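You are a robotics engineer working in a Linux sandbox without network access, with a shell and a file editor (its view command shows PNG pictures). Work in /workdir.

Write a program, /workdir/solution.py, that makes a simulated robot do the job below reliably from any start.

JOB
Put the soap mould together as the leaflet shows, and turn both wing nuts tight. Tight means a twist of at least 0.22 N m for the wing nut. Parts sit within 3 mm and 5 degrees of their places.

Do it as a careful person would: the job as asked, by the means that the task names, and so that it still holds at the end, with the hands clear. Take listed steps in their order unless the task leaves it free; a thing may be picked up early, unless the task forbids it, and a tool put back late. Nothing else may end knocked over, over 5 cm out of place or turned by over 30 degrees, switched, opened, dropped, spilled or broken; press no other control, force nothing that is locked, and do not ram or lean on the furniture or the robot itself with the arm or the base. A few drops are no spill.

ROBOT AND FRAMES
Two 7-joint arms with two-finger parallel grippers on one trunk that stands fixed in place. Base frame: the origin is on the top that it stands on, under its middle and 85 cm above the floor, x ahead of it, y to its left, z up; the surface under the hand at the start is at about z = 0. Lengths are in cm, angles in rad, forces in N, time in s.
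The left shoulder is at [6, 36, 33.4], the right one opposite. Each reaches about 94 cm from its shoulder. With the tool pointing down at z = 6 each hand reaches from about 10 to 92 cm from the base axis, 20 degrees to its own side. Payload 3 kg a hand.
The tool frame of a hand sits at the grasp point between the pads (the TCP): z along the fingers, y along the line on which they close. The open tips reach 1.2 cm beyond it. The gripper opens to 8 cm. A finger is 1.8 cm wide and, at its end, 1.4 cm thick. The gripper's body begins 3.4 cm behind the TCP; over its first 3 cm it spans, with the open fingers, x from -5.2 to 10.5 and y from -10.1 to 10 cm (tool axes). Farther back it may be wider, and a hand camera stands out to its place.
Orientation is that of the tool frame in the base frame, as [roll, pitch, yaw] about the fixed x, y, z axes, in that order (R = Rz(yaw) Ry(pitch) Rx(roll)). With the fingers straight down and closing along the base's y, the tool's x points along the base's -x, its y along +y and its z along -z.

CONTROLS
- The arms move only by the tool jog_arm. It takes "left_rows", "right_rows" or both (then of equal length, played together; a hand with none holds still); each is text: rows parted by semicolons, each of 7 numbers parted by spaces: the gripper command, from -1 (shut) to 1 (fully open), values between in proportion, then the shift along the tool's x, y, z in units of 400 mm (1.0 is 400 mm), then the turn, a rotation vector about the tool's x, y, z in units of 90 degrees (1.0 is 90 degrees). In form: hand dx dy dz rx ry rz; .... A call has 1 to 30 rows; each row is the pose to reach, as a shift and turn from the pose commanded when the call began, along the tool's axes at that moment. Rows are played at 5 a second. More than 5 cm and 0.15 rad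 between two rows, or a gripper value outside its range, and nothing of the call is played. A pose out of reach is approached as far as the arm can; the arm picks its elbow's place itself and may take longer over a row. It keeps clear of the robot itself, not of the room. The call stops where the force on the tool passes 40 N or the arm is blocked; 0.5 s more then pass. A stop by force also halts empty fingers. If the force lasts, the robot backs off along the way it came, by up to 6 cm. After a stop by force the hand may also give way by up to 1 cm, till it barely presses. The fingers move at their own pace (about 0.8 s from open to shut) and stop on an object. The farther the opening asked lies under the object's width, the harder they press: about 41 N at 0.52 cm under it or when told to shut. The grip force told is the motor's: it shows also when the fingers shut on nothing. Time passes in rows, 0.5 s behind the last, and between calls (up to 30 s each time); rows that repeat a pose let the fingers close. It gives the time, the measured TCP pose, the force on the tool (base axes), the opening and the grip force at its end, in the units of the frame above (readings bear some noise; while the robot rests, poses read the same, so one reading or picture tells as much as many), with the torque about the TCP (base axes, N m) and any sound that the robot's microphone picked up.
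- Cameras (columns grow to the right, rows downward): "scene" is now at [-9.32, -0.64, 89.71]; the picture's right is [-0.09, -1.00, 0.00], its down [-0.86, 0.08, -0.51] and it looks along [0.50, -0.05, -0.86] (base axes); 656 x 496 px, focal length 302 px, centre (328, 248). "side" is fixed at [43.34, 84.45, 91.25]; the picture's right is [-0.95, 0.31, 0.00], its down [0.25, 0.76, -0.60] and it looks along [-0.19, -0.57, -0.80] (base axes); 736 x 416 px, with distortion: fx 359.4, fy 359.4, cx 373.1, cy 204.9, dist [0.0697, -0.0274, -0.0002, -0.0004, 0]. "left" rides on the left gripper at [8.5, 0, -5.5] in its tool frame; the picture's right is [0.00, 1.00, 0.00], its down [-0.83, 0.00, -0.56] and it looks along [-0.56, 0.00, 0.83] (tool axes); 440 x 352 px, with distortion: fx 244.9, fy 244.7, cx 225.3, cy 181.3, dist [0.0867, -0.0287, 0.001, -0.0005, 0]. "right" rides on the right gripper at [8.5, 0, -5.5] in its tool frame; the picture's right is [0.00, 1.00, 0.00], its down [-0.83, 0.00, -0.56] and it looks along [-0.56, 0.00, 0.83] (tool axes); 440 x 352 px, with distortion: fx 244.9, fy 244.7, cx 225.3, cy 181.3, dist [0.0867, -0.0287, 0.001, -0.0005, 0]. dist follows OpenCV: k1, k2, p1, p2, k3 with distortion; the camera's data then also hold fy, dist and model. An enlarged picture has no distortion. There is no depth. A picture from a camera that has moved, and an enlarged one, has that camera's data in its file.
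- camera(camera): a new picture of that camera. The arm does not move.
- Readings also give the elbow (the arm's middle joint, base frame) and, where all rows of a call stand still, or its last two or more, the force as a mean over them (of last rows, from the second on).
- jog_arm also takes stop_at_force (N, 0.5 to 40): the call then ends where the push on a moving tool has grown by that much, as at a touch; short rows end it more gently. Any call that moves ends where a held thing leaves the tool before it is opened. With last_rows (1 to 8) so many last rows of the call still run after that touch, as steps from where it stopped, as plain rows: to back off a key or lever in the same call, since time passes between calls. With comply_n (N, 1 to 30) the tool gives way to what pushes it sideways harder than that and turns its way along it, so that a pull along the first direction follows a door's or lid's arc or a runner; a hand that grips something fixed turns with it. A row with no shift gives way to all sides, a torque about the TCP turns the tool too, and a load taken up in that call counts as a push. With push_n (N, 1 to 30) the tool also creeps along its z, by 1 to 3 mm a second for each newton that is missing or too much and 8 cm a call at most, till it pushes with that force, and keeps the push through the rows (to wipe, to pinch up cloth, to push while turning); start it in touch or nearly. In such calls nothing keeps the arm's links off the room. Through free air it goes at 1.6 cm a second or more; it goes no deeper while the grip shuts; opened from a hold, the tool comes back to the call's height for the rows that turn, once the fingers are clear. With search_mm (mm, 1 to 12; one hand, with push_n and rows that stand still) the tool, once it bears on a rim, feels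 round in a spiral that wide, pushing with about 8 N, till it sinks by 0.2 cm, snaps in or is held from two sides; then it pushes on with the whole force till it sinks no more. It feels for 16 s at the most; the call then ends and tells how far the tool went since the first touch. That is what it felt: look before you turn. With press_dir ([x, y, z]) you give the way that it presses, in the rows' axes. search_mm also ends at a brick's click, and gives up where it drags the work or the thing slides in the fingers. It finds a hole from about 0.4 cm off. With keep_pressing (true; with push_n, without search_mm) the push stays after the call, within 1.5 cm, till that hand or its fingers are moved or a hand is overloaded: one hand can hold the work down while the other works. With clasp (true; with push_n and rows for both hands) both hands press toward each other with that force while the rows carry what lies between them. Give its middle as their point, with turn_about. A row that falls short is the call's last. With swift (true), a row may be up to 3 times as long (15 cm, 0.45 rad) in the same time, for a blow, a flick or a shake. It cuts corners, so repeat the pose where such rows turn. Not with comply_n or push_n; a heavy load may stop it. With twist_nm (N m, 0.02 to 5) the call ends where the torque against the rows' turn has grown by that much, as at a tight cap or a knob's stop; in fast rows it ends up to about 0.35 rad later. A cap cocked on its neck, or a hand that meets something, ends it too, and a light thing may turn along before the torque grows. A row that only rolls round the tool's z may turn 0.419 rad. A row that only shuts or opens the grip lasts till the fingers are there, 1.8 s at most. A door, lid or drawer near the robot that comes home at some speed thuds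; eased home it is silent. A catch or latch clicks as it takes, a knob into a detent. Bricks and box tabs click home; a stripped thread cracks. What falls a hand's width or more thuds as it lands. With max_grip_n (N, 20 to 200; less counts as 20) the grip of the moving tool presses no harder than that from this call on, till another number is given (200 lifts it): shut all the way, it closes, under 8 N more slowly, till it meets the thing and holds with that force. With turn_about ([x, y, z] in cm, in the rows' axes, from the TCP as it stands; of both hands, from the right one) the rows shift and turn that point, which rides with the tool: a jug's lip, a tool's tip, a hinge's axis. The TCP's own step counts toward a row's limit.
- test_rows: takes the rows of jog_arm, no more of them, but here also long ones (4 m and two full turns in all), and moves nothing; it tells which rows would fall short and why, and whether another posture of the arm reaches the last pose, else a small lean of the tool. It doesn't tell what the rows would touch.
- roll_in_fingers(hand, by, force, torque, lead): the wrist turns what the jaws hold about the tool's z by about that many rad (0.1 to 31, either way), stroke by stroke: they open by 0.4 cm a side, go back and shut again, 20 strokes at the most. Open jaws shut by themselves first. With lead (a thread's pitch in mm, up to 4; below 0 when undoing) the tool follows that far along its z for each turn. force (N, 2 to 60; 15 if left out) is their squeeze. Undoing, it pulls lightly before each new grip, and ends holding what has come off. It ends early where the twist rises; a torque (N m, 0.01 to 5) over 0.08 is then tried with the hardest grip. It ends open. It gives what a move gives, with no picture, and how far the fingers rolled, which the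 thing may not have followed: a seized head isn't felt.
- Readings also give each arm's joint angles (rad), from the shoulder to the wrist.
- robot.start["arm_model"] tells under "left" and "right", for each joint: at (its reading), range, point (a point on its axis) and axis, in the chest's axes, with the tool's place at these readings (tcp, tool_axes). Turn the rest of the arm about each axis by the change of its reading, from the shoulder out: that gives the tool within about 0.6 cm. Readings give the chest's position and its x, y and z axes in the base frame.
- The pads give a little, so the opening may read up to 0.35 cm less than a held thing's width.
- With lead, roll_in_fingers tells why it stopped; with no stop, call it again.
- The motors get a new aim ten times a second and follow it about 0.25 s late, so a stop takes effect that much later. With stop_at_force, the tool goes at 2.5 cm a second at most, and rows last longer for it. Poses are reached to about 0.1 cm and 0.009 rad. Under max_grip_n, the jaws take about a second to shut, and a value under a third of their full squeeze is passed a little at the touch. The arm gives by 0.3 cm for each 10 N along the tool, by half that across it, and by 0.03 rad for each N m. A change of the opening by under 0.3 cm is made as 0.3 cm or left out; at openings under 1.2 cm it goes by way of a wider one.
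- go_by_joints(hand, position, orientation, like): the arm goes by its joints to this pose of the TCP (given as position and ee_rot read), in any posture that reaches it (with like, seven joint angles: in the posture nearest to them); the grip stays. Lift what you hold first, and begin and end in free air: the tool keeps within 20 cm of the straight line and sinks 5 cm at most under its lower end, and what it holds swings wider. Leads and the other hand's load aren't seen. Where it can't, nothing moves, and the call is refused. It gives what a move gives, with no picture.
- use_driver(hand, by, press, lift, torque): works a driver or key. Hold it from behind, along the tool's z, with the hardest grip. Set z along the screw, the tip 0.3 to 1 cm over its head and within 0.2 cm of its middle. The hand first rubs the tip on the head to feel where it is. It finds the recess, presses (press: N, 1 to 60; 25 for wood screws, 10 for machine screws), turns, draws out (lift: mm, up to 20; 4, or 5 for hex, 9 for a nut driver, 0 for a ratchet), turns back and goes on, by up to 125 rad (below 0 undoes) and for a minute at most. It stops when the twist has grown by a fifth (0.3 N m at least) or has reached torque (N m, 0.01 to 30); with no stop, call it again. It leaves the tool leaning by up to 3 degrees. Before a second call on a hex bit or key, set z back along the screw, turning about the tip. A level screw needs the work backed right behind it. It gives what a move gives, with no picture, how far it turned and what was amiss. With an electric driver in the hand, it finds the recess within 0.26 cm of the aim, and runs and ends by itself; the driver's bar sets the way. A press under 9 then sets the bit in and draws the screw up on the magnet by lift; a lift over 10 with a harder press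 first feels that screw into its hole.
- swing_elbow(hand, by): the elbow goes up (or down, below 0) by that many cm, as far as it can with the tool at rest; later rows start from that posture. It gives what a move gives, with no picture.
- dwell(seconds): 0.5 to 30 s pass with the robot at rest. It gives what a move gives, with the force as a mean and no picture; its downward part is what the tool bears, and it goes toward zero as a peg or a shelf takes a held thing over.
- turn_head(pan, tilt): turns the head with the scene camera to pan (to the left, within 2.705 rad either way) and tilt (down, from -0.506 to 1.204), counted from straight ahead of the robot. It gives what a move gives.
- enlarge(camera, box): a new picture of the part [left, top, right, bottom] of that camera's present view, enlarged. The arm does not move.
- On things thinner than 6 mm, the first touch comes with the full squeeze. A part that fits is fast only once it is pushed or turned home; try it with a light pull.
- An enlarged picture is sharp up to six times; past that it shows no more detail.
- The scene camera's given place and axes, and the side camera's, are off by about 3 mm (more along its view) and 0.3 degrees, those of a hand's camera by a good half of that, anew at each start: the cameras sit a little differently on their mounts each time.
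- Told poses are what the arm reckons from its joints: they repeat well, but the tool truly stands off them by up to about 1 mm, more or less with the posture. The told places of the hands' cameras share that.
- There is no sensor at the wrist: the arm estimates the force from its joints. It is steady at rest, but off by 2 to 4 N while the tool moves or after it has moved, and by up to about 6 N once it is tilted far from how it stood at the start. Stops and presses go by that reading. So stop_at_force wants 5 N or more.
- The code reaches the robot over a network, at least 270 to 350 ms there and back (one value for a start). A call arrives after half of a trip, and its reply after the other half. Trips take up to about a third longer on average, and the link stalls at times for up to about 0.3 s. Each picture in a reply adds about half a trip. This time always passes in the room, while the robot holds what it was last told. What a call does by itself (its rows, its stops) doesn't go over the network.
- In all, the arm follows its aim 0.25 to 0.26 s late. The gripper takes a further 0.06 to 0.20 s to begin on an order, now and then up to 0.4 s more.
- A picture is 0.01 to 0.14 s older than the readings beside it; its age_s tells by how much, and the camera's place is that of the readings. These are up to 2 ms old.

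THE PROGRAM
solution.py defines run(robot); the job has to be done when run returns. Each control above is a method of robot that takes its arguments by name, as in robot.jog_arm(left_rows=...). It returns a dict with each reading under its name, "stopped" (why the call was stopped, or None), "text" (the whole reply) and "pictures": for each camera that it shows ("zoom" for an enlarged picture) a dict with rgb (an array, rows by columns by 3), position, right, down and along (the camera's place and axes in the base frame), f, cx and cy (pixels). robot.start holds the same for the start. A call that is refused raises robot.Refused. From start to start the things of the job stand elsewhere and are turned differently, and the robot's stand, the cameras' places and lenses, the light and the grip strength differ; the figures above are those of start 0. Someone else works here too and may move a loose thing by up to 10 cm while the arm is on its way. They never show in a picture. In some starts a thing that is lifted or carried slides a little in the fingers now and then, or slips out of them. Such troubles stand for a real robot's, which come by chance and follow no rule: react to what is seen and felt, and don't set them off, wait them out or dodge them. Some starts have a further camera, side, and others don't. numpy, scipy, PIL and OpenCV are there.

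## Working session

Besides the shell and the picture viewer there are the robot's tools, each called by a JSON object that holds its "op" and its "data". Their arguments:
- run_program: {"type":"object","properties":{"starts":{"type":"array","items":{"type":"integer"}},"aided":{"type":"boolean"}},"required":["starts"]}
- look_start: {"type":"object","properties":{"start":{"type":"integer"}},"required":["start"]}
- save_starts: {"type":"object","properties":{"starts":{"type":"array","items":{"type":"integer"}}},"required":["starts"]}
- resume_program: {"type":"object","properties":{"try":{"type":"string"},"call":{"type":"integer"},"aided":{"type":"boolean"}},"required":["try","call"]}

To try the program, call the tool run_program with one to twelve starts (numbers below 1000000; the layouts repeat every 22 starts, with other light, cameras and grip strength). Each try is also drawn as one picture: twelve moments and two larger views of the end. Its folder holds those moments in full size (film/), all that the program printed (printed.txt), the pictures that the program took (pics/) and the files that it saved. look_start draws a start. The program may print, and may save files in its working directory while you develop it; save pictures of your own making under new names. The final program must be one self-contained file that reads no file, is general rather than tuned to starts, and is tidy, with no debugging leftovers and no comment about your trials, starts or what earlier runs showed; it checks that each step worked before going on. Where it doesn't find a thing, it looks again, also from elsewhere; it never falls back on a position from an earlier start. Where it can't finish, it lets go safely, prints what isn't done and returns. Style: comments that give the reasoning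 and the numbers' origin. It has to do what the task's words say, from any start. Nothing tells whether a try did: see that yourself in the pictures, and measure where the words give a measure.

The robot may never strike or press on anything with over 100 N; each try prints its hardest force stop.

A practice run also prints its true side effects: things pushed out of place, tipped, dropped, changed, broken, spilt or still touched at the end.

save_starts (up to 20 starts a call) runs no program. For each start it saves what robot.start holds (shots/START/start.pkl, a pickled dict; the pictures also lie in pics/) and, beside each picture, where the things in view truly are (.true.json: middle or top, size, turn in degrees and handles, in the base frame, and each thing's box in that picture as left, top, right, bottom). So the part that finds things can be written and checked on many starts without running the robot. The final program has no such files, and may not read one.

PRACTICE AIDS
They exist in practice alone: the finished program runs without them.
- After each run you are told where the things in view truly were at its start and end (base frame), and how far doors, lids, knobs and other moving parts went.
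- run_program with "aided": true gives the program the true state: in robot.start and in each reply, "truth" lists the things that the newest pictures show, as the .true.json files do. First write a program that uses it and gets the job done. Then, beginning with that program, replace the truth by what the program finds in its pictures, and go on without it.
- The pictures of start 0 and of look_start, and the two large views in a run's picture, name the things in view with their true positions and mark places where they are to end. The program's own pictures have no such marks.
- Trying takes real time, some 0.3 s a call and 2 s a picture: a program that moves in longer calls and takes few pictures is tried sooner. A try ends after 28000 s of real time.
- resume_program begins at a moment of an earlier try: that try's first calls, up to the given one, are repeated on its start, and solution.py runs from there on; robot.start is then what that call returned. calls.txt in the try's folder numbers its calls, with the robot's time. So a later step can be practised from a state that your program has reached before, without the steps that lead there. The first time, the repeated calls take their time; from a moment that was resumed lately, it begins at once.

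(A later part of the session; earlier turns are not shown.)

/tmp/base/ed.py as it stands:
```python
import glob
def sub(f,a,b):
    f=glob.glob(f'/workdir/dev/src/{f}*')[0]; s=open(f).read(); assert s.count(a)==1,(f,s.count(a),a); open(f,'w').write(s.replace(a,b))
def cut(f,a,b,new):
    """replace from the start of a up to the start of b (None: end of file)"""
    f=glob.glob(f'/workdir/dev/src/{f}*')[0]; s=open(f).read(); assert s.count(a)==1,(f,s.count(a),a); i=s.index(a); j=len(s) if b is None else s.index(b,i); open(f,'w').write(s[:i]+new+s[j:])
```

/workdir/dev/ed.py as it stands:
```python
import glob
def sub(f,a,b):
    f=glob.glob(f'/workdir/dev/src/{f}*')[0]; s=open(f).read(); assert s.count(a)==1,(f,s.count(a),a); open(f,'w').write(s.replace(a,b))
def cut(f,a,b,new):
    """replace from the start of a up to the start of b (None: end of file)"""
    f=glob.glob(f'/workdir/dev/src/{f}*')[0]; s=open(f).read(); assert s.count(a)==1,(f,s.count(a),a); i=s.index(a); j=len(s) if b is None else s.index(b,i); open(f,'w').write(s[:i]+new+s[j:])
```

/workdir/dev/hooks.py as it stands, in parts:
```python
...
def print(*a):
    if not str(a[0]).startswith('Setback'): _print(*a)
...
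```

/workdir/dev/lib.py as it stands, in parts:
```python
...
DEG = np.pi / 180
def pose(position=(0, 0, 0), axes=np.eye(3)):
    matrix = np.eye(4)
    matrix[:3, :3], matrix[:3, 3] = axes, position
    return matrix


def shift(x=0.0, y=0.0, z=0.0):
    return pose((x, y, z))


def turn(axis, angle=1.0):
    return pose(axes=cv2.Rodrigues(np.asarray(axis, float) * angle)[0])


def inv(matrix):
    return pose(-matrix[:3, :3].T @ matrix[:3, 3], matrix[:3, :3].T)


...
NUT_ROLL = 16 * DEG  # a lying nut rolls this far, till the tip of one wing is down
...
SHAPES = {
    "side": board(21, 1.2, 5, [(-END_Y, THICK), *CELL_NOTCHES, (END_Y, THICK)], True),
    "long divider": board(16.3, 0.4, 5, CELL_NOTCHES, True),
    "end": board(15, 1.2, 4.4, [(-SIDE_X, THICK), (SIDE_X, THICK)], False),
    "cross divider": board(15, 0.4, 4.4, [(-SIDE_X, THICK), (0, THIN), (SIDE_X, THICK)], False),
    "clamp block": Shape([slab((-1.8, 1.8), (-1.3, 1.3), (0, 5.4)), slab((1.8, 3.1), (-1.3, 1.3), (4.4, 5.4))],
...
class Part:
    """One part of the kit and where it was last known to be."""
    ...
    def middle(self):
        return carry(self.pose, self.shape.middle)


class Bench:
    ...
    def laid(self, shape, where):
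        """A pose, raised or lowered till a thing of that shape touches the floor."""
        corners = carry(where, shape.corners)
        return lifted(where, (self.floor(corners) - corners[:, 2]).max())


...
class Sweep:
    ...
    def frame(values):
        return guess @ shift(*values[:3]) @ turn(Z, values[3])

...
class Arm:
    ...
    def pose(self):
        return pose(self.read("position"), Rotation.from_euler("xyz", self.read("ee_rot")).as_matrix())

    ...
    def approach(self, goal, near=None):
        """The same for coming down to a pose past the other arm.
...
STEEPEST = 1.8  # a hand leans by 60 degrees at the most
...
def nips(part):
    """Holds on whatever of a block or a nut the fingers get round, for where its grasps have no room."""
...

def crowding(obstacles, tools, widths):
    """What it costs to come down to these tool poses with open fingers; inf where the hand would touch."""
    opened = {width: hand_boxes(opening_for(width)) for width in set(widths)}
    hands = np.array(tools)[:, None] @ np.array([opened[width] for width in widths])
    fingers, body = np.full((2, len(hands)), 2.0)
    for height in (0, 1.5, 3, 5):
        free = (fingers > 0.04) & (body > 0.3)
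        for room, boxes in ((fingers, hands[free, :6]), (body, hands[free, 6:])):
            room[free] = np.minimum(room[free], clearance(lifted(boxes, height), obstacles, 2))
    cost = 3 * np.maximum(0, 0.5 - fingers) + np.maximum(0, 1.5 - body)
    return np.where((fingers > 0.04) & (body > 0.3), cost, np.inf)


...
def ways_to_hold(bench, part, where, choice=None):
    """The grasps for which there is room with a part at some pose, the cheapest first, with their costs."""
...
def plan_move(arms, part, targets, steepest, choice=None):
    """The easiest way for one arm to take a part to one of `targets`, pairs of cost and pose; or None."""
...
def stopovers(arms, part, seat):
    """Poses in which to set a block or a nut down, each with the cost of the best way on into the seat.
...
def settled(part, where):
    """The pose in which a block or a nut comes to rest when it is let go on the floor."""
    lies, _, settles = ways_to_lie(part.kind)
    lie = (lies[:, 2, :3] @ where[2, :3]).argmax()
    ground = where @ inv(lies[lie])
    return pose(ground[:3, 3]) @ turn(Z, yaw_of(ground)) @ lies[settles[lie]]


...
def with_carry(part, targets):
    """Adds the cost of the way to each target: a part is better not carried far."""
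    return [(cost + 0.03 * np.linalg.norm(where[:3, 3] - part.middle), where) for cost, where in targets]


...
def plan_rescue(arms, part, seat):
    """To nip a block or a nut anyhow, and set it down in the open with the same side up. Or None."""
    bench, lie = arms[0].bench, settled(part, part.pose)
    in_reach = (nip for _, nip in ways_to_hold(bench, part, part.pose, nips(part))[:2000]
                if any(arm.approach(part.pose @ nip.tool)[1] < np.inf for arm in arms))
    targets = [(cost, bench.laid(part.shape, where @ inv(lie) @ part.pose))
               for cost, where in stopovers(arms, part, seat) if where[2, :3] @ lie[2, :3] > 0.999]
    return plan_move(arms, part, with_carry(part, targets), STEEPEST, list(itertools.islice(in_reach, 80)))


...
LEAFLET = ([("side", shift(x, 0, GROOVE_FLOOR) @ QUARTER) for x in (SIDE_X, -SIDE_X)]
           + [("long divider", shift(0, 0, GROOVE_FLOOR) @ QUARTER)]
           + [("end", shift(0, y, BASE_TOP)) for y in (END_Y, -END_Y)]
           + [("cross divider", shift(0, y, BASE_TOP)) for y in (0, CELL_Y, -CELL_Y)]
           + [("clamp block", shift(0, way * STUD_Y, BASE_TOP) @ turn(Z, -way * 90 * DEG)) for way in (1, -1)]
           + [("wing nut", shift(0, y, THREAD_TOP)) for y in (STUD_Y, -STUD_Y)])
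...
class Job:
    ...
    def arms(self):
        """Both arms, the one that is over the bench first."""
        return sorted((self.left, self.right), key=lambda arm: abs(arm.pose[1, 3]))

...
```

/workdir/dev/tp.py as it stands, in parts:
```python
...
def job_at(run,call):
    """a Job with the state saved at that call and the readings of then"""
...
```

```bash
cd /workdir && cat dev/src/70_hands.py
```

```text
# ----------------------------------------------------------------------------
# Taking and placing
# ----------------------------------------------------------------------------

class Lost(Setback):
    """A part is not where it was thought to be."""

    def __init__(self, part, how):
        super().__init__(f"the {part.kind} {how}")
        self.part = part


def steer(arm, goal, **options):
    """Straight to a tool pose. Going on from the commanded pose takes out what the arm lags by."""
    return arm.line(goal @ inv(arm.pose) @ arm.aim, **options)


def lower(arm, goal, force):
    """Down to a tool pose and 3 mm on, as the arm gives that much. Returns how far over it the tool stops."""
    steer(arm, lifted(goal, -0.3), stride=0.4, stop_at_force=force)
    return arm.pose[2, 3] - goal[2, 3]


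def work_in(arm, goal):
    """The same for a fit, which has only 0.6 mm of play: where the part bears on a rim, it feels round for its way."""
    short, before = lower(arm, goal, 8), np.inf
    while 0.25 < short < before - 0.15:
        sank = arm.play([arm.aim] * 2, push_n=10, search_mm=3, press_dir=(-arm.aim[2, :3]).tolist())
        if not sank or np.linalg.norm((arm.pose - goal)[:2, 3]) > 0.8:
            break  # no way in was felt near the seat: if the tool is lower, the part has only turned in the fingers
        short, before = arm.pose[2, 3] - goal[2, 3], short
    return short


def check_grip(arm):
    """The jaws stay apart by the part's width, less the give of the pads, while they hold it."""
    part = arm.held
    part.pose = arm.pose @ arm.hold
    if not max(arm.grasp.sure * arm.grasp.width - 0.45, 0.15) < arm.width < arm.grasp.width + 0.3:
        arm.held = None
        # The first place to look for it is on whatever lies under the hand.
        falls = np.array([lifted(part.pose, -depth) for depth in np.arange(0, 60, 0.5)])
        part.pose = falls[(clearance(falls[:, None] @ part.shape.boxes, arm.bench.boxes((part,))) < 0).argmax()]
        raise Lost(part, "is not in the fingers")


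def close_on(arm, part, grasp):
    """Shuts the fingers on a part. The pads bring it into their plane and leave it as it is otherwise."""
    off = step_of(inv(arm.pose) @ part.pose @ grasp.tool) * (1, 0, 1, 0, 1, 0)
    arm.grip(0)
    arm.held, arm.grasp, arm.hold = part, grasp, from_step(off) @ inv(grasp.tool)
    check_grip(arm)


def look_at_hold(arm, picture):
    """Measures how the part lies in the fingers.

    One view can hardly tell a shift along the part from one toward the camera, so a slide counts
    only where it explains the picture clearly better than a firm hold does.
    """
    part = arm.held
    fits = [fit_pose(part.shape, arm.pose @ arm.hold, [picture], (slide, 0.05, slide, 0.003, swing, 0.01),
                     [], reach, arm.pose[:3, :3])
            for slide, swing, reach in ((0.04, 0.01, 0.15), (0.3, 0.08, 0.3), (0.6, 0.2, 0.8))]
    where, support = fits[np.argmax([support - 0.04 * k for k, (_, support) in enumerate(fits)])]
    if support < 0.35:
        raise Setback(f"the {part.kind} does not lie in the fingers as it should")
    arm.hold, part.pose = inv(arm.pose) @ where, where


def reach_for(plan, opening):
    """Brings the hand over a part and looks where exactly that is."""
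    arm, part = plan.arm, plan.part
    arm.other.park()
    arm.grip(opening)
    arm.hover(part.pose @ plan.grasp.tool, 5)
    picture = snap(arm, np.r_[carry(part.pose, part.shape.corners), around(part.middle, 3.5)])
    where, support = fit_pose(part.shape, part.pose, [picture], (0.2, 0.2, 0.02, 0.01, 0.01, 0.05),
                              arm.bench.hiders((part,)), 0.35)
    if support < 0.4 or gap(where, part.pose)[1] > 10 * DEG:
        raise Lost(part, "is no longer where it was")
    part.pose = where
    part.visited.append(where)


def touch_down(arm, goal, beyond, force):
    """Down to a tool pose and so far beyond it, the last 6 mm slowly; returns whether the fingers met something."""
    if arm.line(lifted(goal, 2.5), stride=0.5, stop_at_force=8):
        raise Setback(f"the {arm.side} hand is held up on its way down")
    return (steer(arm, lifted(goal, 0.6), stride=0.5, stop_at_force=8)
            or steer(arm, lifted(goal, -beyond), stride=0.1, stop_at_force=force))


def take(plan):
    """Takes the part and lifts it clear."""
    arm, part, grasp = plan.arm, plan.part, plan.grasp
    reach_for(plan, opening_for(grasp.width))
    # A lying nut gets away from fingers that are even 1 mm off the floor, so there they bear on it with some 6 N.
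    goal, (beyond, force) = part.pose @ grasp.tool, (0, 8) if grasp.firm else (0.25, 14)
    if touch_down(arm, goal, beyond, force) and gap(goal, arm.pose)[0] > 0.3:
        raise Lost(part, "was not found by the fingers")
    close_on(arm, part, grasp)
    arm.line(arm.above(arm.aim, 2), stride=1.5)
    check_grip(arm)


def drag(plan):
    """Draws a part along the floor under the fingers' tips, which are shut or have a nut's hub wedged between them."""
    arm, part, width = plan.arm, plan.part, plan.grasp.width
    move = (plan.target - part.pose)[:3, 3]
    level, opening = move * (1, 1, 0), opening_for(width) if width else 0
    reach_for(plan, opening)
    touched = touch_down(arm, part.pose @ plan.grasp.tool, 0.4 if width else 1, 8)
    if width:
        arm.grip(1.35)  # shut any further, the pads would ride up over the hub
    elif not touched:
        raise Lost(part, "was not found by the fingers")
    start, count = arm.pose, round(np.linalg.norm(level) / 0.4)
    arm.play([pose(level * k / count) @ arm.aim for k in range(count + 1)],
             push_n=7, press_dir=(-start[2, :3]).tolist(), stop_at_force=20)
    went = (arm.pose - start)[:3, 3]
    arm.grip(opening)
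    arm.line(arm.above(arm.aim, 5), stride=2)
    if went[2] < move[2] - 0.7:
        raise Lost(part, "got away from under the fingers")
    part.pose = pose(went * (1, 1, 0) + move - level) @ part.pose


def hand_over(give, receive):
    """One arm takes the part and holds it out; the other takes it from there."""
    giver, taker, part = give.arm, receive.arm, give.part
    take(give)
    giver.travel(give.target @ give.grasp.tool)
    check_grip(giver)
    look_at_hold(giver, snap(giver))
    taker.grip(opening_for(receive.grasp.width) + 1)
    taker.travel(part.pose @ receive.grasp.tool @ shift(z=-6))
    check_grip(giver)
    in_front = [(CUBE, each) for each in giver.pose @ hand_boxes(giver.width)]
    part.pose, support = fit_pose(part.shape, part.pose, [snap(taker)], (0.15,) * 3 + (0.02,) * 3, in_front, 0.4)
    if support < 0.35 or steer(taker, part.pose @ receive.grasp.tool, stride=0.5, stop_at_force=8):
        taker.line(taker.aim @ shift(z=-6))
        raise Setback(f"the {taker.side} hand does not get at the {part.kind}")
    close_on(taker, part, receive.grasp)
    giver.held = None
    giver.grip(opening_for(give.grasp.width) + 1)
    giver.line(giver.aim @ shift(z=-6))
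    giver.park()
    check_grip(taker)


def let_go(arm):
    """Opens the fingers and rises clear of the part."""
    part, arm.held = arm.held, None
    part.pose = arm.pose @ arm.hold
    arm.grip(opening_for(arm.grasp.width))
    arm.line(arm.above(arm.aim, 5), stride=2)


def bring(arm, target, height):
    """Carries the held part to some height over a pose, and measures its hold there."""
    arm.hover(target @ inv(arm.hold), height)
    check_grip(arm)
    if arm.grasp.sure:
        look_at_hold(arm, snap(arm))


def set_down(arm, target):
    """Puts the held part on the floor or, if it is a board, into a slot of the racks."""
    bring(arm, target, 3)
    goal = target @ inv(arm.hold)
    if arm.held.is_board:
        work_in(arm, goal)
    else:
        arm.line(lifted(goal, 1), stride=0.5)
        lower(arm, goal, 5)
    check_grip(arm)
    arm.line(lifted(arm.aim, 0.15))  # pressed on the floor, a leaning part would be flicked away
    let_go(arm)


def put_back(arm):
    """Returns the held part to where it was taken from or, with no way there, lowers it onto what is under it."""
    part = arm.held
    try:
        arm.hover(part.visited[-1] @ inv(arm.hold), 3)
        work_in(arm, part.visited[-1] @ inv(arm.hold))
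    except Setback:
        lower(arm, lifted(arm.pose, -carry(arm.pose @ arm.hold, part.shape.corners)[:, 2].min()), 5)
    let_go(arm)


# How far over its seat each kind first meets the mould.
ENTRY = {"side": BASE_TOP - GROOVE_FLOOR, "long divider": BASE_TOP - GROOVE_FLOOR, "end": MOULD_TOP - BASE_TOP,
         "cross divider": MOULD_TOP - BASE_TOP, "clamp block": STUD_TOP - BASE_TOP, "wing nut": STUD_TOP - THREAD_TOP}


def see_mould(bench, picture):
    """The mould's frame as a picture has it, which takes out the 1 to 3 mm that arm and camera are off by there."""
    boards = [part for part in bench.seated() if part.is_board]
    shape = assembly(tuple((part.kind, *step_of(part.seat).round(6)) for part in boards))
    # The boards' edges lie only 4 mm apart, so a single fit may take one for its neighbour.
    fits = [fit_pose(shape, bench.frame, [picture], reach * np.array([0.4, 0.4, 0.2, 0.008, 0.008, 0.02]),
                     bench.hiders(boards)[1:], reach) for reach in (0.25, 0.4, 0.6)]
    return max(fits, key=lambda fit: fit[1])[0]


def put_in(arm, target):
    """Puts the held part into its seat, steering by pictures that show both it and the base."""
    part, bench = arm.held, arm.bench
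    seat, entry = inv(bench.frame) @ target, ENTRY[part.kind]
    bring(arm, target, entry + 2)
    for _ in range(3):
        arm.line(lifted(target, entry + 1.5) @ inv(arm.hold))
        for height in (0.8, 0.3):
            picture = snap(arm)
            check_grip(arm)
            look_at_hold(arm, picture)
            goal = see_mould(bench, picture) @ seat @ inv(arm.hold)
            steer(arm, lifted(goal, entry + height))
        short = work_in(arm, goal)
        check_grip(arm)
        if short < 0.35:
            let_go(arm)
            return check_seat(arm, part, target)
        arm.line(lifted(arm.aim, entry + 1 + (goal - arm.pose)[2, 3]), stride=1)
    raise Setback(f"the {part.kind} stops {10 * short:.0f} mm over its seat")


def in_place(part, target):
    """Whether a part is within the job's 3 mm and 5 degrees of its place. A nut may have gone on down its thread."""
    off, angle = part.middle - carry(target, part.shape.middle), gap(part.pose, target)[1]
    if part.kind == "wing nut":
        return np.linalg.norm([*off[:2], max(off[2], 0)]) < 0.3 and angle < 20 * DEG
    # A board with one end on the rim of its groove, 6 mm up, may be as near as that, and yet topple.
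    raised = carry(part.pose - target, part.shape.corners)[:, 2].max()
    return np.linalg.norm(off) < 0.3 and angle < 4.5 * DEG and raised < 0.4


def in_rack(bench, part):
    """Whether a part stands squarely in one of the slots for its kind."""
    return any(in_place(part, where) for kind, slot in SLOTS if kind == part.kind
               for _, where in seat_poses(bench, kind, slot))


def check_seat(arm, part, target):
    """Looks whether the part, let go, stands in its seat."""
    bench, guesses = arm.bench, [target]
    if part.is_board:
        # Only a look from the side tells whether it is all the way down or has one end raised.
        go_look(arm, part.middle, part.shape.size / 2, edgewise(part))
        guesses += [target @ shift(0.3 * way, 0, 0.3) @ turn(Y, -0.6 * way / part.shape.size) for way in (1, -1)]
    # The base shows where it is lengthways only at its ends, a third farther out than a board's.
    picture = snap(arm, np.r_[carry(target, part.shape.corners * (1.35, 1, 1)), around(part.middle, 6)])
    part.pose = target
    frame = see_mould(bench, picture)
    fits = [fit_pose(part.shape, frame @ inv(bench.frame) @ guess, [picture],
                     (0.1, 0.1, 0.1, 0.05, 0.05, 0.05), bench.hiders((part,)), 0.25) for guess in guesses]
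    # A raised end counts only where it explains the picture clearly better.
    where, support = fits[np.argmax([support - 0.06 * (k > 0) for k, (_, support) in enumerate(fits)])]
    part.pose = bench.frame @ inv(frame) @ where
    if support < 0.35 or not in_place(part, target):
        raise Lost(part, "does not stand in its seat")
    part.pose, part.seat = target, inv(bench.frame) @ target


# ----------------------------------------------------------------------------
# Tightening
# ----------------------------------------------------------------------------

# The fingers work as a spanner: 2.2 cm apart and across the wings, they meet them after 43 degrees.
# Squeezed between the pads instead, the wings' tips would cam out before the nut is tight.
SPANNER, CLEAR_OF_WINGS, PLAY = 2.2, 5.4, 43 * DEG
TWIST = 0.7  # N m: the 0.22 asked for, the 0.3 by which the arm's reading may be off, and some to spare


def spin(arm, angle, stride=0.4, **options):
    """Turns the hand about its fingers, clockwise from above. Returns why it stopped, if it did."""
    start, count = arm.aim, int(np.ceil(abs(angle) / stride))
    stopped = arm.play([start @ turn(Z, angle * k / count) for k in (*range(1, count + 1), count)], **options)
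    if stopped:
        arm.aim = start @ turn(Z, yaw_of(inv(start) @ arm.pose))
    return stopped


def tighten(arms, nut):
    """Runs a nut down its stud by half turns, and pulls it tight."""
    bench = arms[0].bench

    def across(where):
        """The hand over the stud, its pads level with the wings all the way down."""
        return from_above((*where[:2, 3], bench.frame[2, 3] + BLOCK_TOP + 2.1), yaw_of(where))

    options = [(arm.approach(tool)[1] + 3 * (arm is not arms[0]), arm, tool)
               for arm in arms for tool in (across(nut.pose), across(nut.pose) @ turn(Z, np.pi))]
    _, arm, tool = min(options, key=lambda option: option[0])
    arm.other.park()
    arm.grip(CLEAR_OF_WINGS)
    arm.hover(tool, 3)
    stud = see_stud(arm, nut)
    # Each stroke ends at the same roll of the wrist, so that the strokes lie mid-way between its stops.
    end = (np.pi + PLAY) / 2
    spin(arm, (arm.roll + yaw_of(tool) - yaw_of(across(nut.pose)) + end) % np.pi - end - arm.roll)
    if steer(arm, pose(across(stud)[:3, 3], arm.pose[:3, :3]), stride=0.5, stop_at_force=8):
        raise Setback("the fingers do not get down beside the wing nut")
    # 6 mm of thread at a pitch of 1 mm are 12 half turns; some strokes are shorter.
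    for _ in range(20):
        arm.grip(SPANNER)
        holds = "torque" in str(spin(arm, end - arm.roll, twist_nm=TWIST))
        if holds:
            # Ease off, and feel slowly that it is the nut that holds against the hand.
            spin(arm, -0.5)
            holds = "torque" in str(spin(arm, 1.1, stride=0.05, twist_nm=TWIST))
        wings = arm.aim @ turn(Z, -PLAY)
        nut.pose = pose(nut.pose[:3, 3]) @ turn(Z, yaw_of(wings))
        spin(arm, -0.5)
        arm.grip(CLEAR_OF_WINGS)
        if holds:
            break
        spin(arm, yaw_of(inv(arm.aim) @ wings) - np.pi * (arm.roll > PLAY))
    else:
        raise Setback("the wing nut does not get tight")
    arm.line(lifted(wings, 3))
    see_stud(arm, nut)
    if nut.pose[2, 3] - bench.frame[2, 3] > BLOCK_TOP + 0.3:
        raise Setback("the wing nut is stuck above its block")
    nut.tight = True


def see_stud(arm, nut):
    """Measures how high a nut is on its stud and how its wings stand. Returns the stud's foot, as the arm has it."""
    bench, picture = arm.bench, snap(arm, around(nut.middle, 8))
    frame = see_mould(bench, picture)
    stud = frame @ shift(*nut.seat[:2, 3])
    fits = [fit_pose(nut.shape, stud @ shift(z=height) @ turn(Z, yaw_of(nut.pose) + off * DEG), [picture],
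                     (0.03, 0.03, 0.2, 0.01, 0.01, 0.2), bench.hiders((nut,)), 0.3)
            for height in (BLOCK_TOP, THREAD_TOP) for off in range(-15, 16, 5)]  # a wing's tip spans 9 degrees
    where, support = max(fits, key=lambda fit: fit[1])
    if support < 0.35:
        raise Lost(nut, "is not to be seen on its stud")
    nut.pose = bench.frame @ inv(frame) @ where
    return stud
```

```bash
cd /workdir && cat dev/src/80_job.py; cat dev/x_drag.py dev/x_drop.py; cat dev/mk.py
```

```text
# ----------------------------------------------------------------------------
# The job
# ----------------------------------------------------------------------------

QUARTER = turn(Z, 90 * DEG)
# The leaflet's steps: each part's kind and its seat in the frame of the mould. A nut goes as
# far as the start of its thread; a block's lip points at the middle.
LEAFLET = ([("side", shift(x, 0, GROOVE_FLOOR) @ QUARTER) for x in (SIDE_X, -SIDE_X)]
           + [("long divider", shift(0, 0, GROOVE_FLOOR) @ QUARTER)]
           + [("end", shift(0, y, BASE_TOP)) for y in (END_Y, -END_Y)]
           + [("cross divider", shift(0, y, BASE_TOP)) for y in (0, CELL_Y, -CELL_Y)]
           + [("clamp block", shift(0, way * STUD_Y, BASE_TOP) @ turn(Z, -way * 90 * DEG)) for way in (1, -1)]
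           + [("wing nut", shift(0, y, THREAD_TOP)) for y in (STUD_Y, -STUD_Y)])
KIT = collections.Counter(kind for kind, _ in LEAFLET)
# Places for the camera that between them look behind everything on the bench.
OUTLOOKS = [(31, -3, 50), (28, -20, 42), (30, 16, 42), (42, -6, 42)]


class Job:
    def __init__(self, robot):
        readings, self.bench = dict(robot.start), Bench()
        self.left, self.right = (Arm(robot, side, readings, self.bench) for side in ("left", "right"))
        self.left.other, self.right.other = self.right, self.left

    @property
    def arms(self):
        """Both arms, the one that is over the bench first."""
        return sorted((self.left, self.right), key=lambda arm: abs(arm.pose[1, 3]))

    def loose(self, kind):
        return [part for part in self.bench.parts if part.kind == kind and part.seat is None]

    def missing(self, kind):
        return KIT[kind] - sum(part.kind == kind for part in self.bench.parts)

    # Finding things

    def survey(self):
        """Finds the base, measures both cameras on it and finds the parts."""
        bench = self.bench
        for arm in self.arms:
            arm.line(shift(-8, 0, max(4, 38 - arm.aim[2, 3])) @ arm.aim)
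        for eye in OUTLOOKS:
            overlook(self.left, eye)
            picture = mosaic(self.left)
            frame, support = find_base(picture)
            if support > 0.45:
                break
        else:
            raise Setback("the base is nowhere to be seen")
        bench.frame = frame
        bench.parts = [Part(kind, frame @ slot) for kind, slot in SLOTS]
        calibrate(self.left, [picture])
        picture.wood = self.left.wood
        for part, (_, slot) in zip(bench.parts, SLOTS):
            part.pose = bench.frame @ slot
        play = (0.3, 0.05, 0.02, 0.02, 0.005, 0.005)  # a board can slide along its slot and lean a little
        bench.parts = [part for part in bench.parts
                       if verify(part.kind, part.pose, [picture], bench.hiders((part,)), play, 0.3)[1] > 0.37]
        self.search(picture)
        calibrate(self.right)

    def search(self, picture):
        """Looks closely at whatever in a wide picture may be a missing part."""
        bench = self.bench
        guesses = {kind: [Part(kind, where) for where, score in sightings(kind, picture, bench) if score > 0.35]
                   for kind in KIT if self.missing(kind)}
        likely = {kind: parts[:self.missing(kind)] for kind, parts in guesses.items()}
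        bench.parts += sum(likely.values(), [])  # to keep the hand off them meanwhile
        for kind, parts in guesses.items():
            for part in parts[:len(likely[kind]) + 2]:
                if part in bench.parts or self.missing(kind):
                    self.confirm(part)

    def confirm(self, part):
        """Keeps a part among the known ones only if close pictures show it near its pose."""
        bench = self.bench
        calibrated = [arm for arm in self.arms if arm.wood is not None]
        pictures = close_ups(calibrated, part.middle, part.shape.size / 2, edgewise(part))
        if part in bench.parts:
            bench.parts.remove(part)
        if pictures:
            where, support = recognise(part, pictures, bench)
            if support > 0.48:
                part.pose, part.seat, part.tight = at_rest(bench, part, where), None, False
                bench.parts.append(part)

    def find(self, kind, seat):
        """Looks until no part of a kind is missing: in the seat, which it may have slipped into, then all over."""
        if self.missing(kind):
            self.confirm(Part(kind, self.bench.frame @ seat))
        for eye in OUTLOOKS:
            if self.missing(kind):
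                overlook(self.left, eye)
                self.search(mosaic(self.left))
        if not self.loose(kind):
            raise Stuck(f"no {kind} is to be seen")

    # Putting together

    def move(self, *plans):
        """Takes a part to another place, by one hand or by both in turn, and looks how it has come to rest."""
        (take if len(plans) == 1 else hand_over)(*plans)
        set_down(plans[-1].arm, plans[-1].target)
        self.confirm(plans[-1].part)

    def dig_out(self, part, seat):
        """Takes the mould apart round a part that has fallen into it, the nearest first, and puts that part aside."""
        while not (plans := plan_aside(self.arms, part, seat)):
            in_way = sorted(self.bench.uppermost(), key=lambda other: clearance(part.boxes, other.boxes))
            plans = next(filter(None, (plan_aside(self.arms, other, other.seat) for other in in_way)), None)
            if not plans:
                raise Stuck(f"no hand gets at the {part.kind} in the mould")
            self.move(*plans)
            self.confirm(part)
        self.move(*plans)

    def draw_out(self, plan):
        """Drags a part toward the open, and looks whether it has come along."""
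        before = plan.part.middle
        drag(plan)
        self.confirm(plan.part)
        if np.linalg.norm(plan.part.middle - before) < 1:
            plan.part.visited.append(plan.target)  # so that the next try goes another way
            raise Setback(f"the {plan.part.kind} did not come along with the fingers")

    def get_out(self, parts, seat):
        """Gets one of these parts, which lie badly, to a better place. Returns whether there was a way."""
        arms = self.arms
        in_mould = [part for part in parts
                    if np.less(np.abs(carry(inv(self.bench.frame), part.middle)), (SIDE_X, END_Y, MOULD_TOP)).all()]
        if plan := cheapest(plan_rescue(arms, part, seat) for part in parts if not part.is_board):
            self.move(plan)
        elif plans := next(filter(None, (plan_aside(arms, part, seat) for part in parts if part.is_board)), None):
            self.move(*plans)
        elif in_mould:
            self.dig_out(in_mould[0], seat)
        # Only what lies on the floor can be dragged, not what has come to lie on the mould.
        elif plan := cheapest(plan_drag(arms, part) for part in parts if part.middle[2] < 4.5):
            self.draw_out(plan)
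        else:
            return False
        return True

    def fit_next(self, kind, seat):
        """One move toward a step of the leaflet: the plainest that is open."""
        self.left.errand = self.right.errand = None
        for part in self.loose(kind):
            if kind == "wing nut" and np.abs(part.pose[2, [0, 2]]).max() < np.sin(NUT_ROLL / 2):
                self.confirm(part)  # it lay with level wings when it was seen, and may have rolled since
        self.find(kind, seat)
        parts, arms = self.loose(kind), self.arms
        for part, (_, target) in itertools.product(parts, seat_poses(self.bench, kind, seat)):
            if in_place(part, target):
                part.seat = inv(self.bench.frame) @ target
                return
        plan = cheapest(plan_fit(arms, part, seat) for part in parts)
        if not parts[0].is_board and (plan is None or plan.cost > AWKWARD):
            detour = cheapest(plan_detour(arms, part, seat) for part in parts)
            if detour and detour is cheapest([plan, detour]):
                return self.move(detour)
        if plan:
            take(plan)
            return put_in(plan.arm, plan.target)
        for part in parts:
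            if kind != "wing nut" and (plans := plan_handover(arms, part, seat)):
                hand_over(*plans)
                return put_in(plans[1].arm, plans[1].target)
        if not self.get_out([part for part in parts if not in_rack(self.bench, part)], seat):
            for part in parts:
                self.confirm(part)
            raise Stuck(f"no hand gets at the {kind}")

    def free_hands(self):
        """Gets both hands empty and into free air. Returns the parts that they held."""
        held = [arm.held for arm in self.arms if arm.held]
        for arm in self.arms:
            if arm.held:
                with contextlib.suppress(Lost):
                    check_grip(arm)
                    put_back(arm)
            if arm.opening == 0:
                arm.grip(opening_for(arm.width))
            if arm.pose[2, 3] < 15:
                arm.line(arm.above(arm.aim, 4))
        return held

    def recover(self, setback):
        """Notes where a move went wrong, so that the next plan is another, and looks for what has gone astray."""
        print(f"Setback: {setback}")
        lost = [setback.part] if isinstance(setback, Lost) else []
        for arm in self.arms:
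            if isinstance(setback, Stuck):
                arm.mishaps.clear()  # with no other way known, those that were ruled out get another chance
            elif arm.errand is not None:
                arm.mishaps.append((arm.errand, GOT_AWAY if lost or "left the tool" in str(setback) else HELD_UP))
            arm.errand = None
        for part in lost + self.free_hands():
            self.confirm(part)

    def fitted(self, kind, seat):
        """The part of that kind that is in a seat, if one is."""
        return next((part for part in self.bench.seated() if part.kind == kind and gap(part.seat, seat)[0] < 1), None)

    def is_done(self, kind, seat):
        part = self.fitted(kind, seat)
        return part is not None and (kind != "wing nut" or part.tight)

    def steps_left(self):
        return [step for step, (kind, seat) in enumerate(LEAFLET) if not self.is_done(kind, seat)]

    def assemble(self):
        """Always works on the first step that is not done, which may be one that had to be undone."""
        # A lying nut takes up to six moves, and more if it falls. Three looks that bring up no way on are enough.
        patience = [24] * len(LEAFLET)
        while self.steps_left():
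            step = self.steps_left()[0]
            kind, seat = LEAFLET[step]
            part = self.fitted(kind, seat)
            if patience[step] <= 0:
                raise Setback(f"the {kind} is not {'tight' if part else 'in'}")
            patience[step] -= 1
            try:
                if part:
                    tighten(self.arms, part)
                else:
                    self.fit_next(kind, seat)
            except Setback as setback:
                patience[step] -= 7 if isinstance(setback, Stuck) else 0
                self.recover(setback)

    def inspect(self):
        """A last look at the whole mould, and a closer one where a part does not show clearly in its seat."""
        bench = self.bench

        def look(point, radius):
            pictures = close_ups(self.arms, point, radius) or []
            for picture in pictures:
                picture.camera = bench.frame @ inv(see_mould(bench, picture)) @ picture.camera
            return pictures

        def shows(part, pictures):
            fits = [verify(part.kind, part.pose, [picture], bench.hiders((part,)), (0.1,) * 3 + (0.02,) * 3, 0.25)
                    for picture in pictures]
            return any(support > 0.4 and gap(where, part.pose)[0] < 0.3 for where, support in fits)

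        whole = look(carry(bench.frame, MOULD_TOP * Z), 13)
        for part in bench.seated():
            if not (shows(part, whole) or shows(part, look(part.middle, 7))):
                part.seat = None
                raise Setback(f"a {part.kind} does not show in its seat")


def run(robot):
    job = Job(robot)
    try:
        job.survey()
        job.assemble()
        job.inspect()
        print("The mould is together and both wing nuts are tight.")
    except Exception as reason:  # whatever the trouble is, the hands still have to let go and get clear
        undone = ", ".join(LEAFLET[step][0] for step in job.steps_left())
        print(f"Not done: {reason}. Steps left: {undone or 'none known'}.")
        job.free_hands()
    for arm in job.arms:
        with contextlib.suppress(Setback):
            arm.park()
_n_drag = [0]; _drag0 = drag; _resc0 = plan_rescue
def drag(plan):
    _drag0(plan); _n_drag[0] += 1
def plan_rescue(*a): return _resc0(*a) if _n_drag[0] >= 1 else None
_put0 = put_in; _DROPS = {}
def put_in(arm, target):
    part, bench = arm.held, arm.bench
    if not _DROPS:
        rng = _DROPS['rng'] = np.random.default_rng(int(abs(bench.frame[0, 3]) * 1e4))
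        _DROPS.update({'long divider': 0, ['end', 'cross divider', 'clamp block'][rng.integers(3)]: int(rng.integers(2)), 'wing nut': int(rng.integers(2))})
    rng = _DROPS['rng']
    if _DROPS.get(part.kind) == sum(p.kind == part.kind for p in bench.seated()):
        del _DROPS[part.kind]
        for _ in range(30):
            if part.is_board:
                x, y, yaw = rng.uniform(-3.5, 3.5), rng.uniform(-3, 3), rng.uniform(-1, 1) * (25 if part.kind == 'long divider' else 90)
            else:
                x, y, yaw = rng.choice([-2.7, 2.7]) + rng.uniform(-.5, .5), rng.choice([-2.1, 2.1, 6.3, -6.3]), rng.uniform(-40, 40)
            where = pose(carry(bench.frame, (x, y, 7.5))) @ turn(Z, yaw * DEG) @ pose(axes=target[:3, :3])
            try: arm.hover(where @ inv(arm.hold), 1); break
            except Setback as e:
                if 'left the tool' in str(e): raise
        log('DROP', part.kind, _p(arm.pose @ arm.hold)); print('DROP', part.kind, _p(arm.pose @ arm.hold))
        arm.grip(arm.width + 1.5); check_grip(arm)
    return _put0(arm, target)
"""mk.py [run_folder call]... [extra.py]: builds solution.py with the trace (and states to resume from)"""
import sys,glob,pickle,base64
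src=''.join(open(f).read() for f in sorted(glob.glob('/workdir/dev/src/*.py')))
open('/workdir/dev/lib.py','w').write(src)
tr=open('/workdir/dev/trace.py').read().replace('#HOOKS',open('/workdir/dev/hooks.py').read())
a=sys.argv[1:]; out=[]
if len(a)%2: tr=tr.replace('_run = run',open(a.pop()).read()+'\n_run = run')
for run,n in zip(a[::2],map(int,a[1::2])):
    d=pickle.load(open(f'/workdir/runs/{run}/tape.pkl','rb')); k=d['resume'][0] if d['resume'] else 0; t=0
    for name,_,r in d['tape'][1:]:
        if k>=n: break
        if isinstance(r,dict): k+=1; t=r.get('t',t)
    out.append((n,base64.b64encode(d['states'][n]),t))
if out: tr=tr.replace('RESUMES = []',f'RESUMES = {out!r}')
open('/workdir/solution.py','w').write(src+tr)
```

```bash
cd /workdir && cat > /tmp/edit.py <<'EOF'
from ed import *
sub('60','''def crowding(obstacles, tools, widths):''','''def sweeps(holds):
    """These holds with the hand off to one side and opened wider, so that one finger draws the part in as they shut."""
    return [hold._replace(tool=hold.tool @ shift(y=way * more / 2), width=width, cost=hold.cost + more)
            for hold, way, width in itertools.product(holds, (1, -1), (5.2, 7.2)) if (more := width - hold.width) > 1]


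def crowding(obstacles, tools, widths):''')
sub('60','''    bench, lie = arms[0].bench, settled(part, part.pose)
    in_reach = (nip for _, nip in ways_to_hold(bench, part, part.pose, nips(part))[:2000]
                if any(arm.approach(part.pose @ nip.tool)[1] < np.inf for arm in arms))
    targets = [(cost, bench.laid(part.shape, where @ inv(lie) @ part.pose))
               for cost, where in stopovers(arms, part, seat) if where[2, :3] @ lie[2, :3] > 0.999]
    return plan_move(arms, part, with_carry(part, targets), STEEPEST, list(itertools.islice(in_reach, 80)))
''','''    bench, lie, holds = arms[0].bench, settled(part, part.pose), nips(part)
    targets = [(cost, bench.laid(part.shape, where @ inv(lie) @ part.pose))
               for cost, where in stopovers(arms, part, seat) if where[2, :3] @ lie[2, :3] > 0.999]

    def plan_with(choice):
        in_reach = (hold for _, hold in ways_to_hold(bench, part, part.pose, choice)[:2000]
                    if any(arm.approach(part.pose @ hold.tool)[1] < np.inf for arm in arms))
        return plan_move(arms, part, with_carry(part, targets), STEEPEST, list(itertools.islice(in_reach, 80)))

    return plan_with(holds) or plan_with(sweeps(holds))  # a sweep reaches up to 3 cm farther
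''')
EOF
PYTHONPATH=dev:$PYTHONPATH python /tmp/edit.py && cat dev/build.sh dev/py && cat dev/src/*.py > dev/lib.py && cat > dev/g33.py <<'EOF'
"""marginal nuts: plan_rescue with sweeps"""
from tp import *
import sys,time
job=job_at('066_start232',44); b=job.bench; rng=np.random.default_rng(int(sys.argv[1]))
cases=[(31.75,3.1,16.9,-29.7,-1*DEG,r) for r in (NUT_ROLL,-NUT_ROLL)][int(sys.argv[1]):][:1]
for _ in range(14):
    k=rng.integers(4)
    fx,fy,x,y=[(31.75,3.1,rng.uniform(14,26),rng.uniform(-31.5,-29)),(36.7,-1.8,*(lambda u:(12+7*u,-25.5-6*u-rng.uniform(0,2.5)))(rng.random())),(31.75,3.1,rng.uniform(9.5,13.5),rng.uniform(-4,4)),(36.7,-1.8,rng.uniform(21,29),rng.uniform(-36,-34))][k]
    cases.append((fx,fy,x,y,rng.uniform(-3.14,3.14),rng.choice([NUT_ROLL,-NUT_ROLL])))
for fx,fy,x,y,yaw,roll in cases:
    b.frame=shift(fx,fy)@turn(Z,-0.5*DEG); b.parts=[]
    for kind,seat in LEAFLET[:10]:
        p=Part(kind,b.frame@seat); p.seat=seat; b.parts.append(p)
    sh=SHAPES['wing nut']; nut=Part('wing nut',b.laid(sh,shift(x,y,1)@turn(Z,yaw)@turn(X,90*DEG)@turn(Z,roll)@pose(-sh.middle))); b.parts.append(nut)
    t=time.time(); plan=plan_rescue(job.arms,nut,LEAFLET[10][1]); t=time.time()-t
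    r='-' if plan is None else '%s w%.1f c%.1f -> %s'%(plan.arm.side,plan.grasp.width,plan.cost,plan.target[:3,3].round(1))
    extra=''
    if plan is None:
        W=ways_to_hold(b,nut,nut.pose,sweeps(nips(nut)))
        idx=[k for k,(c,g) in enumerate(W) if any(a.approach(nut.pose@g.tool)[1]<np.inf for a in job.arms)]
        extra='ways %d reach %d first %s'%(len(W),len(idx),idx[:1])
    print(fx,fy,'%.1f %.1f z%.1f yaw %.0f'%(x,y,nut.middle[2],yaw/DEG),r,extra,'%.0fs'%t,flush=True)
EOF
(timeout 560 dev/py dev/g33.py 0 > /tmp/a0.txt 2>&1 &) ; timeout 560 dev/py dev/g33.py 1 > /tmp/a1.txt 2>&1; sleep 5; cat /tmp/a0.txt /tmp/a1.txt
```

```text
#!/bin/bash
# build.sh [extra file appended]
cd /workdir; cat dev/src/*.py > dev/lib.py; cat dev/lib.py $@ > solution.py
#!/bin/bash
cat /workdir/dev/src/*.py > /workdir/dev/lib.py
PYTHONPATH=/workdir/dev:$PYTHONPATH python "$@"
31.75 3.1 16.9 -29.7 z0.8 yaw -1 - ways 0 reach 0 first [] 20s
36.7 -1.8 26.8 -34.9 z0.8 yaw 157 left w3.3 c14.9 -> [ 23.  -23.6   1.7]  21s
36.7 -1.8 12.2 -27.5 z0.8 yaw -28 left w5.2 c26.3 -> [ 25.6 -22.2   1.7]  13s
36.7 -1.8 16.5 -30.9 z0.8 yaw 54 left w5.2 c21.1 -> [ 15.6 -23.1   0.8]  12s
36.7 -1.8 28.1 -34.1 z0.8 yaw -51 left w3.1 c15.1 -> [ 23.  -23.6   1.7]  6s
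31.75 3.1 13.1 -2.2 z0.8 yaw 120 left w1.5 c18.0 -> [ 18.  -18.7   1.7]  6s
36.7 -1.8 12.4 -26.7 z0.8 yaw -161 left w1.3 c20.2 -> [12.8 -4.1  0.8]  6s
31.75 3.1 12.2 -2.4 z0.8 yaw -142 left w1.3 c20.8 -> [ 18.6 -18.8   1.7]  5s
31.75 3.1 11.2 1.0 z0.8 yaw -14 left w1.5 c20.1 -> [ 17.5 -17.8   1.7]  5s
36.7 -1.8 28.5 -35.8 z0.8 yaw 82 left w1.7 c16.8 -> [ 24.5 -17.2   1.7]  6s
36.7 -1.8 28.8 -34.2 z0.8 yaw 116 left w1.7 c16.3 -> [ 26.5 -29.7   1.7]  5s
31.75 3.1 16.8 -29.5 z0.8 yaw 83 left w5.2 c22.1 -> [ 18.  -18.7   1.7]  10s
31.75 3.1 14.3 -29.7 z0.8 yaw -156 left w5.2 c28.8 -> [  8.1 -18.6   0.8]  11s
31.75 3.1 10.5 3.1 z0.8 yaw -76 left w3.3 c22.7 -> [ 19.5 -12.3   1.7]  6s
36.7 -1.8 26.0 -34.1 z0.8 yaw -47 left w1.9 c17.1 -> [ 22.9 -29.6   1.7]  7s
31.75 3.1 16.9 -29.7 z0.8 yaw -1 - ways 0 reach 0 first [] 21s
36.7 -1.8 18.6 -32.0 z0.8 yaw -170 left w1.4 c18.6 -> [13.2  0.5  0.8]  20s
36.7 -1.8 24.2 -35.6 z0.8 yaw -86 left w5.2 c20.6 -> [ 23.  -23.6   1.7]  11s
31.75 3.1 17.4 -30.3 z0.8 yaw 169 left w7.2 c26.0 -> [ 18.5 -24.8   1.7]  12s
36.7 -1.8 17.4 -31.7 z0.8 yaw -157 left w1.7 c20.0 -> [13.2  0.5  0.8]  6s
36.7 -1.8 13.8 -29.2 z0.8 yaw 115 - ways 0 reach 0 first [] 12s
31.75 3.1 23.4 -31.0 z0.8 yaw -10 left w1.5 c24.0 -> [ 21.6 -16.8   1.7]  5s
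31.75 3.1 10.6 -2.3 z0.8 yaw 167 left w1.4 c19.8 -> [ 18.  -18.7   1.7]  5s
36.7 -1.8 28.4 -34.3 z0.8 yaw 139 left w2.1 c16.0 -> [ 23.  -23.6   1.7]  6s
31.75 3.1 16.9 -29.6 z0.8 yaw -66 left w7.2 c25.8 -> [ 21.  -16.9   1.7]  10s
31.75 3.1 16.1 -30.5 z0.8 yaw 81 - ways 0 reach 0 first [] 11s
31.75 3.1 10.9 0.3 z0.8 yaw -92 left w1.9 c22.1 -> [ 19.5 -12.3   1.7]  6s
31.75 3.1 14.9 -30.9 z0.8 yaw -16 - ways 0 reach 0 first [] 12s
31.75 3.1 24.1 -29.7 z0.8 yaw -67 left w2.8 c19.5 -> [ 18.6 -18.8   1.7]  6s
31.75 3.1 12.5 0.8 z0.8 yaw 0 right w1.4 c20.1 -> [11.9 19.3  0.8]  7s
```

```bash
cd /workdir && cat dev/src/25_bench.py && grep -n "def hand_boxes" -B12 -A22 dev/src/40_chain.py && ls runs/071_start257/pics | tail -8
```

```text
# ----------------------------------------------------------------------------
# What takes up room
# ----------------------------------------------------------------------------

# In the frame of the mould: the board that the base is cleated to, and the bars of its two racks.
BOARD = box((-16.7, 9.8), (-30.2, 27.8), (0, BOARD_TOP))
FIXTURE = np.array(
    [BOARD, box((-9.1, 9.1), (-9.2, 9.2), (0, 2.3)), box((-4.8, 4.8), (-14.5, 14.5), (0, 2.3))]
    + [box((x - 0.7, x + 0.7), (16.2, 27.2), (0, 2.4)) for x in (-9.95, 3.05)]
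    + [box((x - 0.7, x + 0.7), (-29.8, -15.2), (0, 2.4)) for x in (-4.6, 1.7)])
# The slots of the racks, where the boards are kept standing.
SLOTS = [(kind, shift(x, y, 1.2)) for x, slots in (
    (-3.42, [("side", 17.73), ("long divider", 21.66), ("side", 25.58)]),
    (-1.44, [("end", -16.89), ("end", -20.19), ("cross divider", -23.11), ("cross divider", -25.81),
             ("cross divider", -28.52)])) for kind, y in slots]
# What stands round the board, with about 0.5 cm to spare; the crank, which a hand at the last slot just clears, 0.1.
SURROUNDINGS = np.array([
    box((-4.8, 7.5), (-47, -35.6), (0, 17.1)), box((-3.1, 5.7), (-47, -36.6), (0, 21.7)),  # flaker
    box((-12.5, -4), (-45, -39.8), (0, 16)), box((-7, -4), (-45, -37.5), (0, 5.5)),  # its crank and its drawer
    box((-5, 7.5), (-47, -34.5), (0, 0.8)),  # its foot
    shift(0.4) @ turn(Y, 27 * DEG) @ box((0, 15), (28, 75), (0, 31.5)), box((13.5, 40), (28, 75), (0, 32)),  # leaflet
    box((13, 22), (13.5, 21.7), (0, 24.5)), box((10.9, 13), (14.5, 19.5), (14.5, 24.5)),  # spray bottle and its nozzle
    box((18.5, 40), (-8, 28), (0, 26.5)),  # pressure sprayer
    box((11.8, 16.5), (-22, -10), (0, 5.6)),  # batteries
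    box((19, 40), (-47, 28), (0, 8)), box((-25, 1), (38, 75), (0, 8)),  # trays and other small things
    box((30, 40), (-90, 90), (0, 70))])  # wall
# The air over the mould's cells and over the racks. What slips from the fingers there may fall out of their reach.
PITS = np.array([box((-6, 6), (-8.5, 8.5), (0, 99)),
                 box((-4, 40), (-60, -16.7), (0, 99)), box((-9.2, 40), (17.7, 60), (0, 99))])
# In the robot's frame: the table, and the foot, the plate and the tube of the mast.
STAND = np.array([box((-20, 80), (-100, 100), (-9, 0)), *post(0, 0, 5.4, 8), box((-14, 7.8), (-3.2, 3.2), (8, 11.5)),
                  shift(z=10) @ turn(Y, -12 * DEG) @ box((-8, 3.5), (-3.5, 3.5), (0, 90))])
OPEN_AIR = np.array([30.0, 0, 30])  # between the arms and over the board: room to turn the hand

# The hand in the tool's frame: body, cable box, camera and its stalk, wrist.
CAMERA = pose((8.5, 0, -5.5), unit(np.array([(0, 1, 0), (-0.83, 0, -0.56), (-0.56, 0, 0.83)])).T)
HAND = [box((-2.3, 2.3), (-10.3, 10.3), (-11, -3.3)), box((-5.5, -2), (-2.1, 2.1), (-8.3, -4)),
        CAMERA @ box((-2.2, 2.2), (-1.75, 1.75), (-2.5, 0.4)), box((2, 8), (-1.5, 1.5), (-10.5, -6.5)),
        box((-3, 3), (-9.5, 9.5), (-17, -11)), box((-5, 5), (-5, 5), (-29, -11))]
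# A finger, from its pad outward. Behind the pad its back slopes out by 0.75 cm for each cm.
FINGER = np.array([box((-0.9, 0.9), (0, 1.4), (-2, 1.2)), box((-1.1, 1.1), (0, 2.7), (-3.3, -2)),
                   pose((0, 1.3, -1.2), [(1, 0, 0), (0, 0.7, -0.6), (0, 0, 0.8)])])


def hand_boxes(opening):
    """The six boxes of the fingers, then those of the rest of the hand."""
    finger = shift(y=opening / 2) @ FINGER
    return np.concatenate([finger, turn(Z, np.pi) @ finger, HAND])


@functools.cache
def assembly(seats):
    """The base with boards in their seats as one shape. Each seat is a kind and six numbers."""
    return Shape(BASE.prisms + [carry(from_step(np.array(seat)), each) for kind, *seat in seats
                                for each in SHAPES[kind].prisms], 0.6)


class Part:
    """One part of the kit and where it was last known to be."""

    def __init__(self, kind, where):
        self.kind, self.shape, self.pose = kind, SHAPES[kind], where
        self.is_board = self.shape.size > 10
        self.visited = []  # the poses it has been taken from
        self.seat = None  # its place in the mould, once it is there
        self.tight = False

    @property
    def boxes(self):
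        return self.pose @ self.shape.boxes

    @property
    def middle(self):
        return carry(self.pose, self.shape.middle)


class Bench:
    """The mould's frame and the parts found so far."""

    def __init__(self):
        self.frame = None
        self.parts = []
        self.stand = STAND

    def boxes(self, without=()):
        if self.frame is None:
            # Until the base is found, keep above everything that could stand on the table.
            return np.concatenate([self.stand, [box((10, 80), (-75, 75), (0, 27))]])
        return np.concatenate([self.stand, self.frame @ np.concatenate([FIXTURE, SURROUNDINGS, BASE.boxes])]
                              + [part.boxes for part in self.parts if part not in without])

    def hiders(self, without=()):
        return [(BASE, self.frame)] + [(part.shape, part.pose) for part in self.parts if part not in without]

    def seated(self):
        return [part for part in self.parts if part.seat is not None]

    def uppermost(self):
        """The seated parts that can be lifted straight out: no nut, and none that another lies over."""
        def covered(part):
            return any(other.shape.hides(carry(inv(other.seat) @ part.seat, part.shape.points), 1e4 * Z).any()
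                       for other in self.seated() if other is not part)

        return [part for part in self.seated() if part.kind != "wing nut" and not covered(part)]

    def floor(self, points):
        """Height of the board or the table at some points."""
        inside = np.abs(carry(np.linalg.inv(self.frame @ BOARD), points)[..., :2]).max(-1) < 1
        return np.where(inside, BOARD_TOP, 0.0)

    def laid(self, shape, where):
        """A pose, raised or lowered till a thing of that shape touches the floor."""
        corners = carry(where, shape.corners)
        return lifted(where, (self.floor(corners) - corners[:, 2]).max())
```

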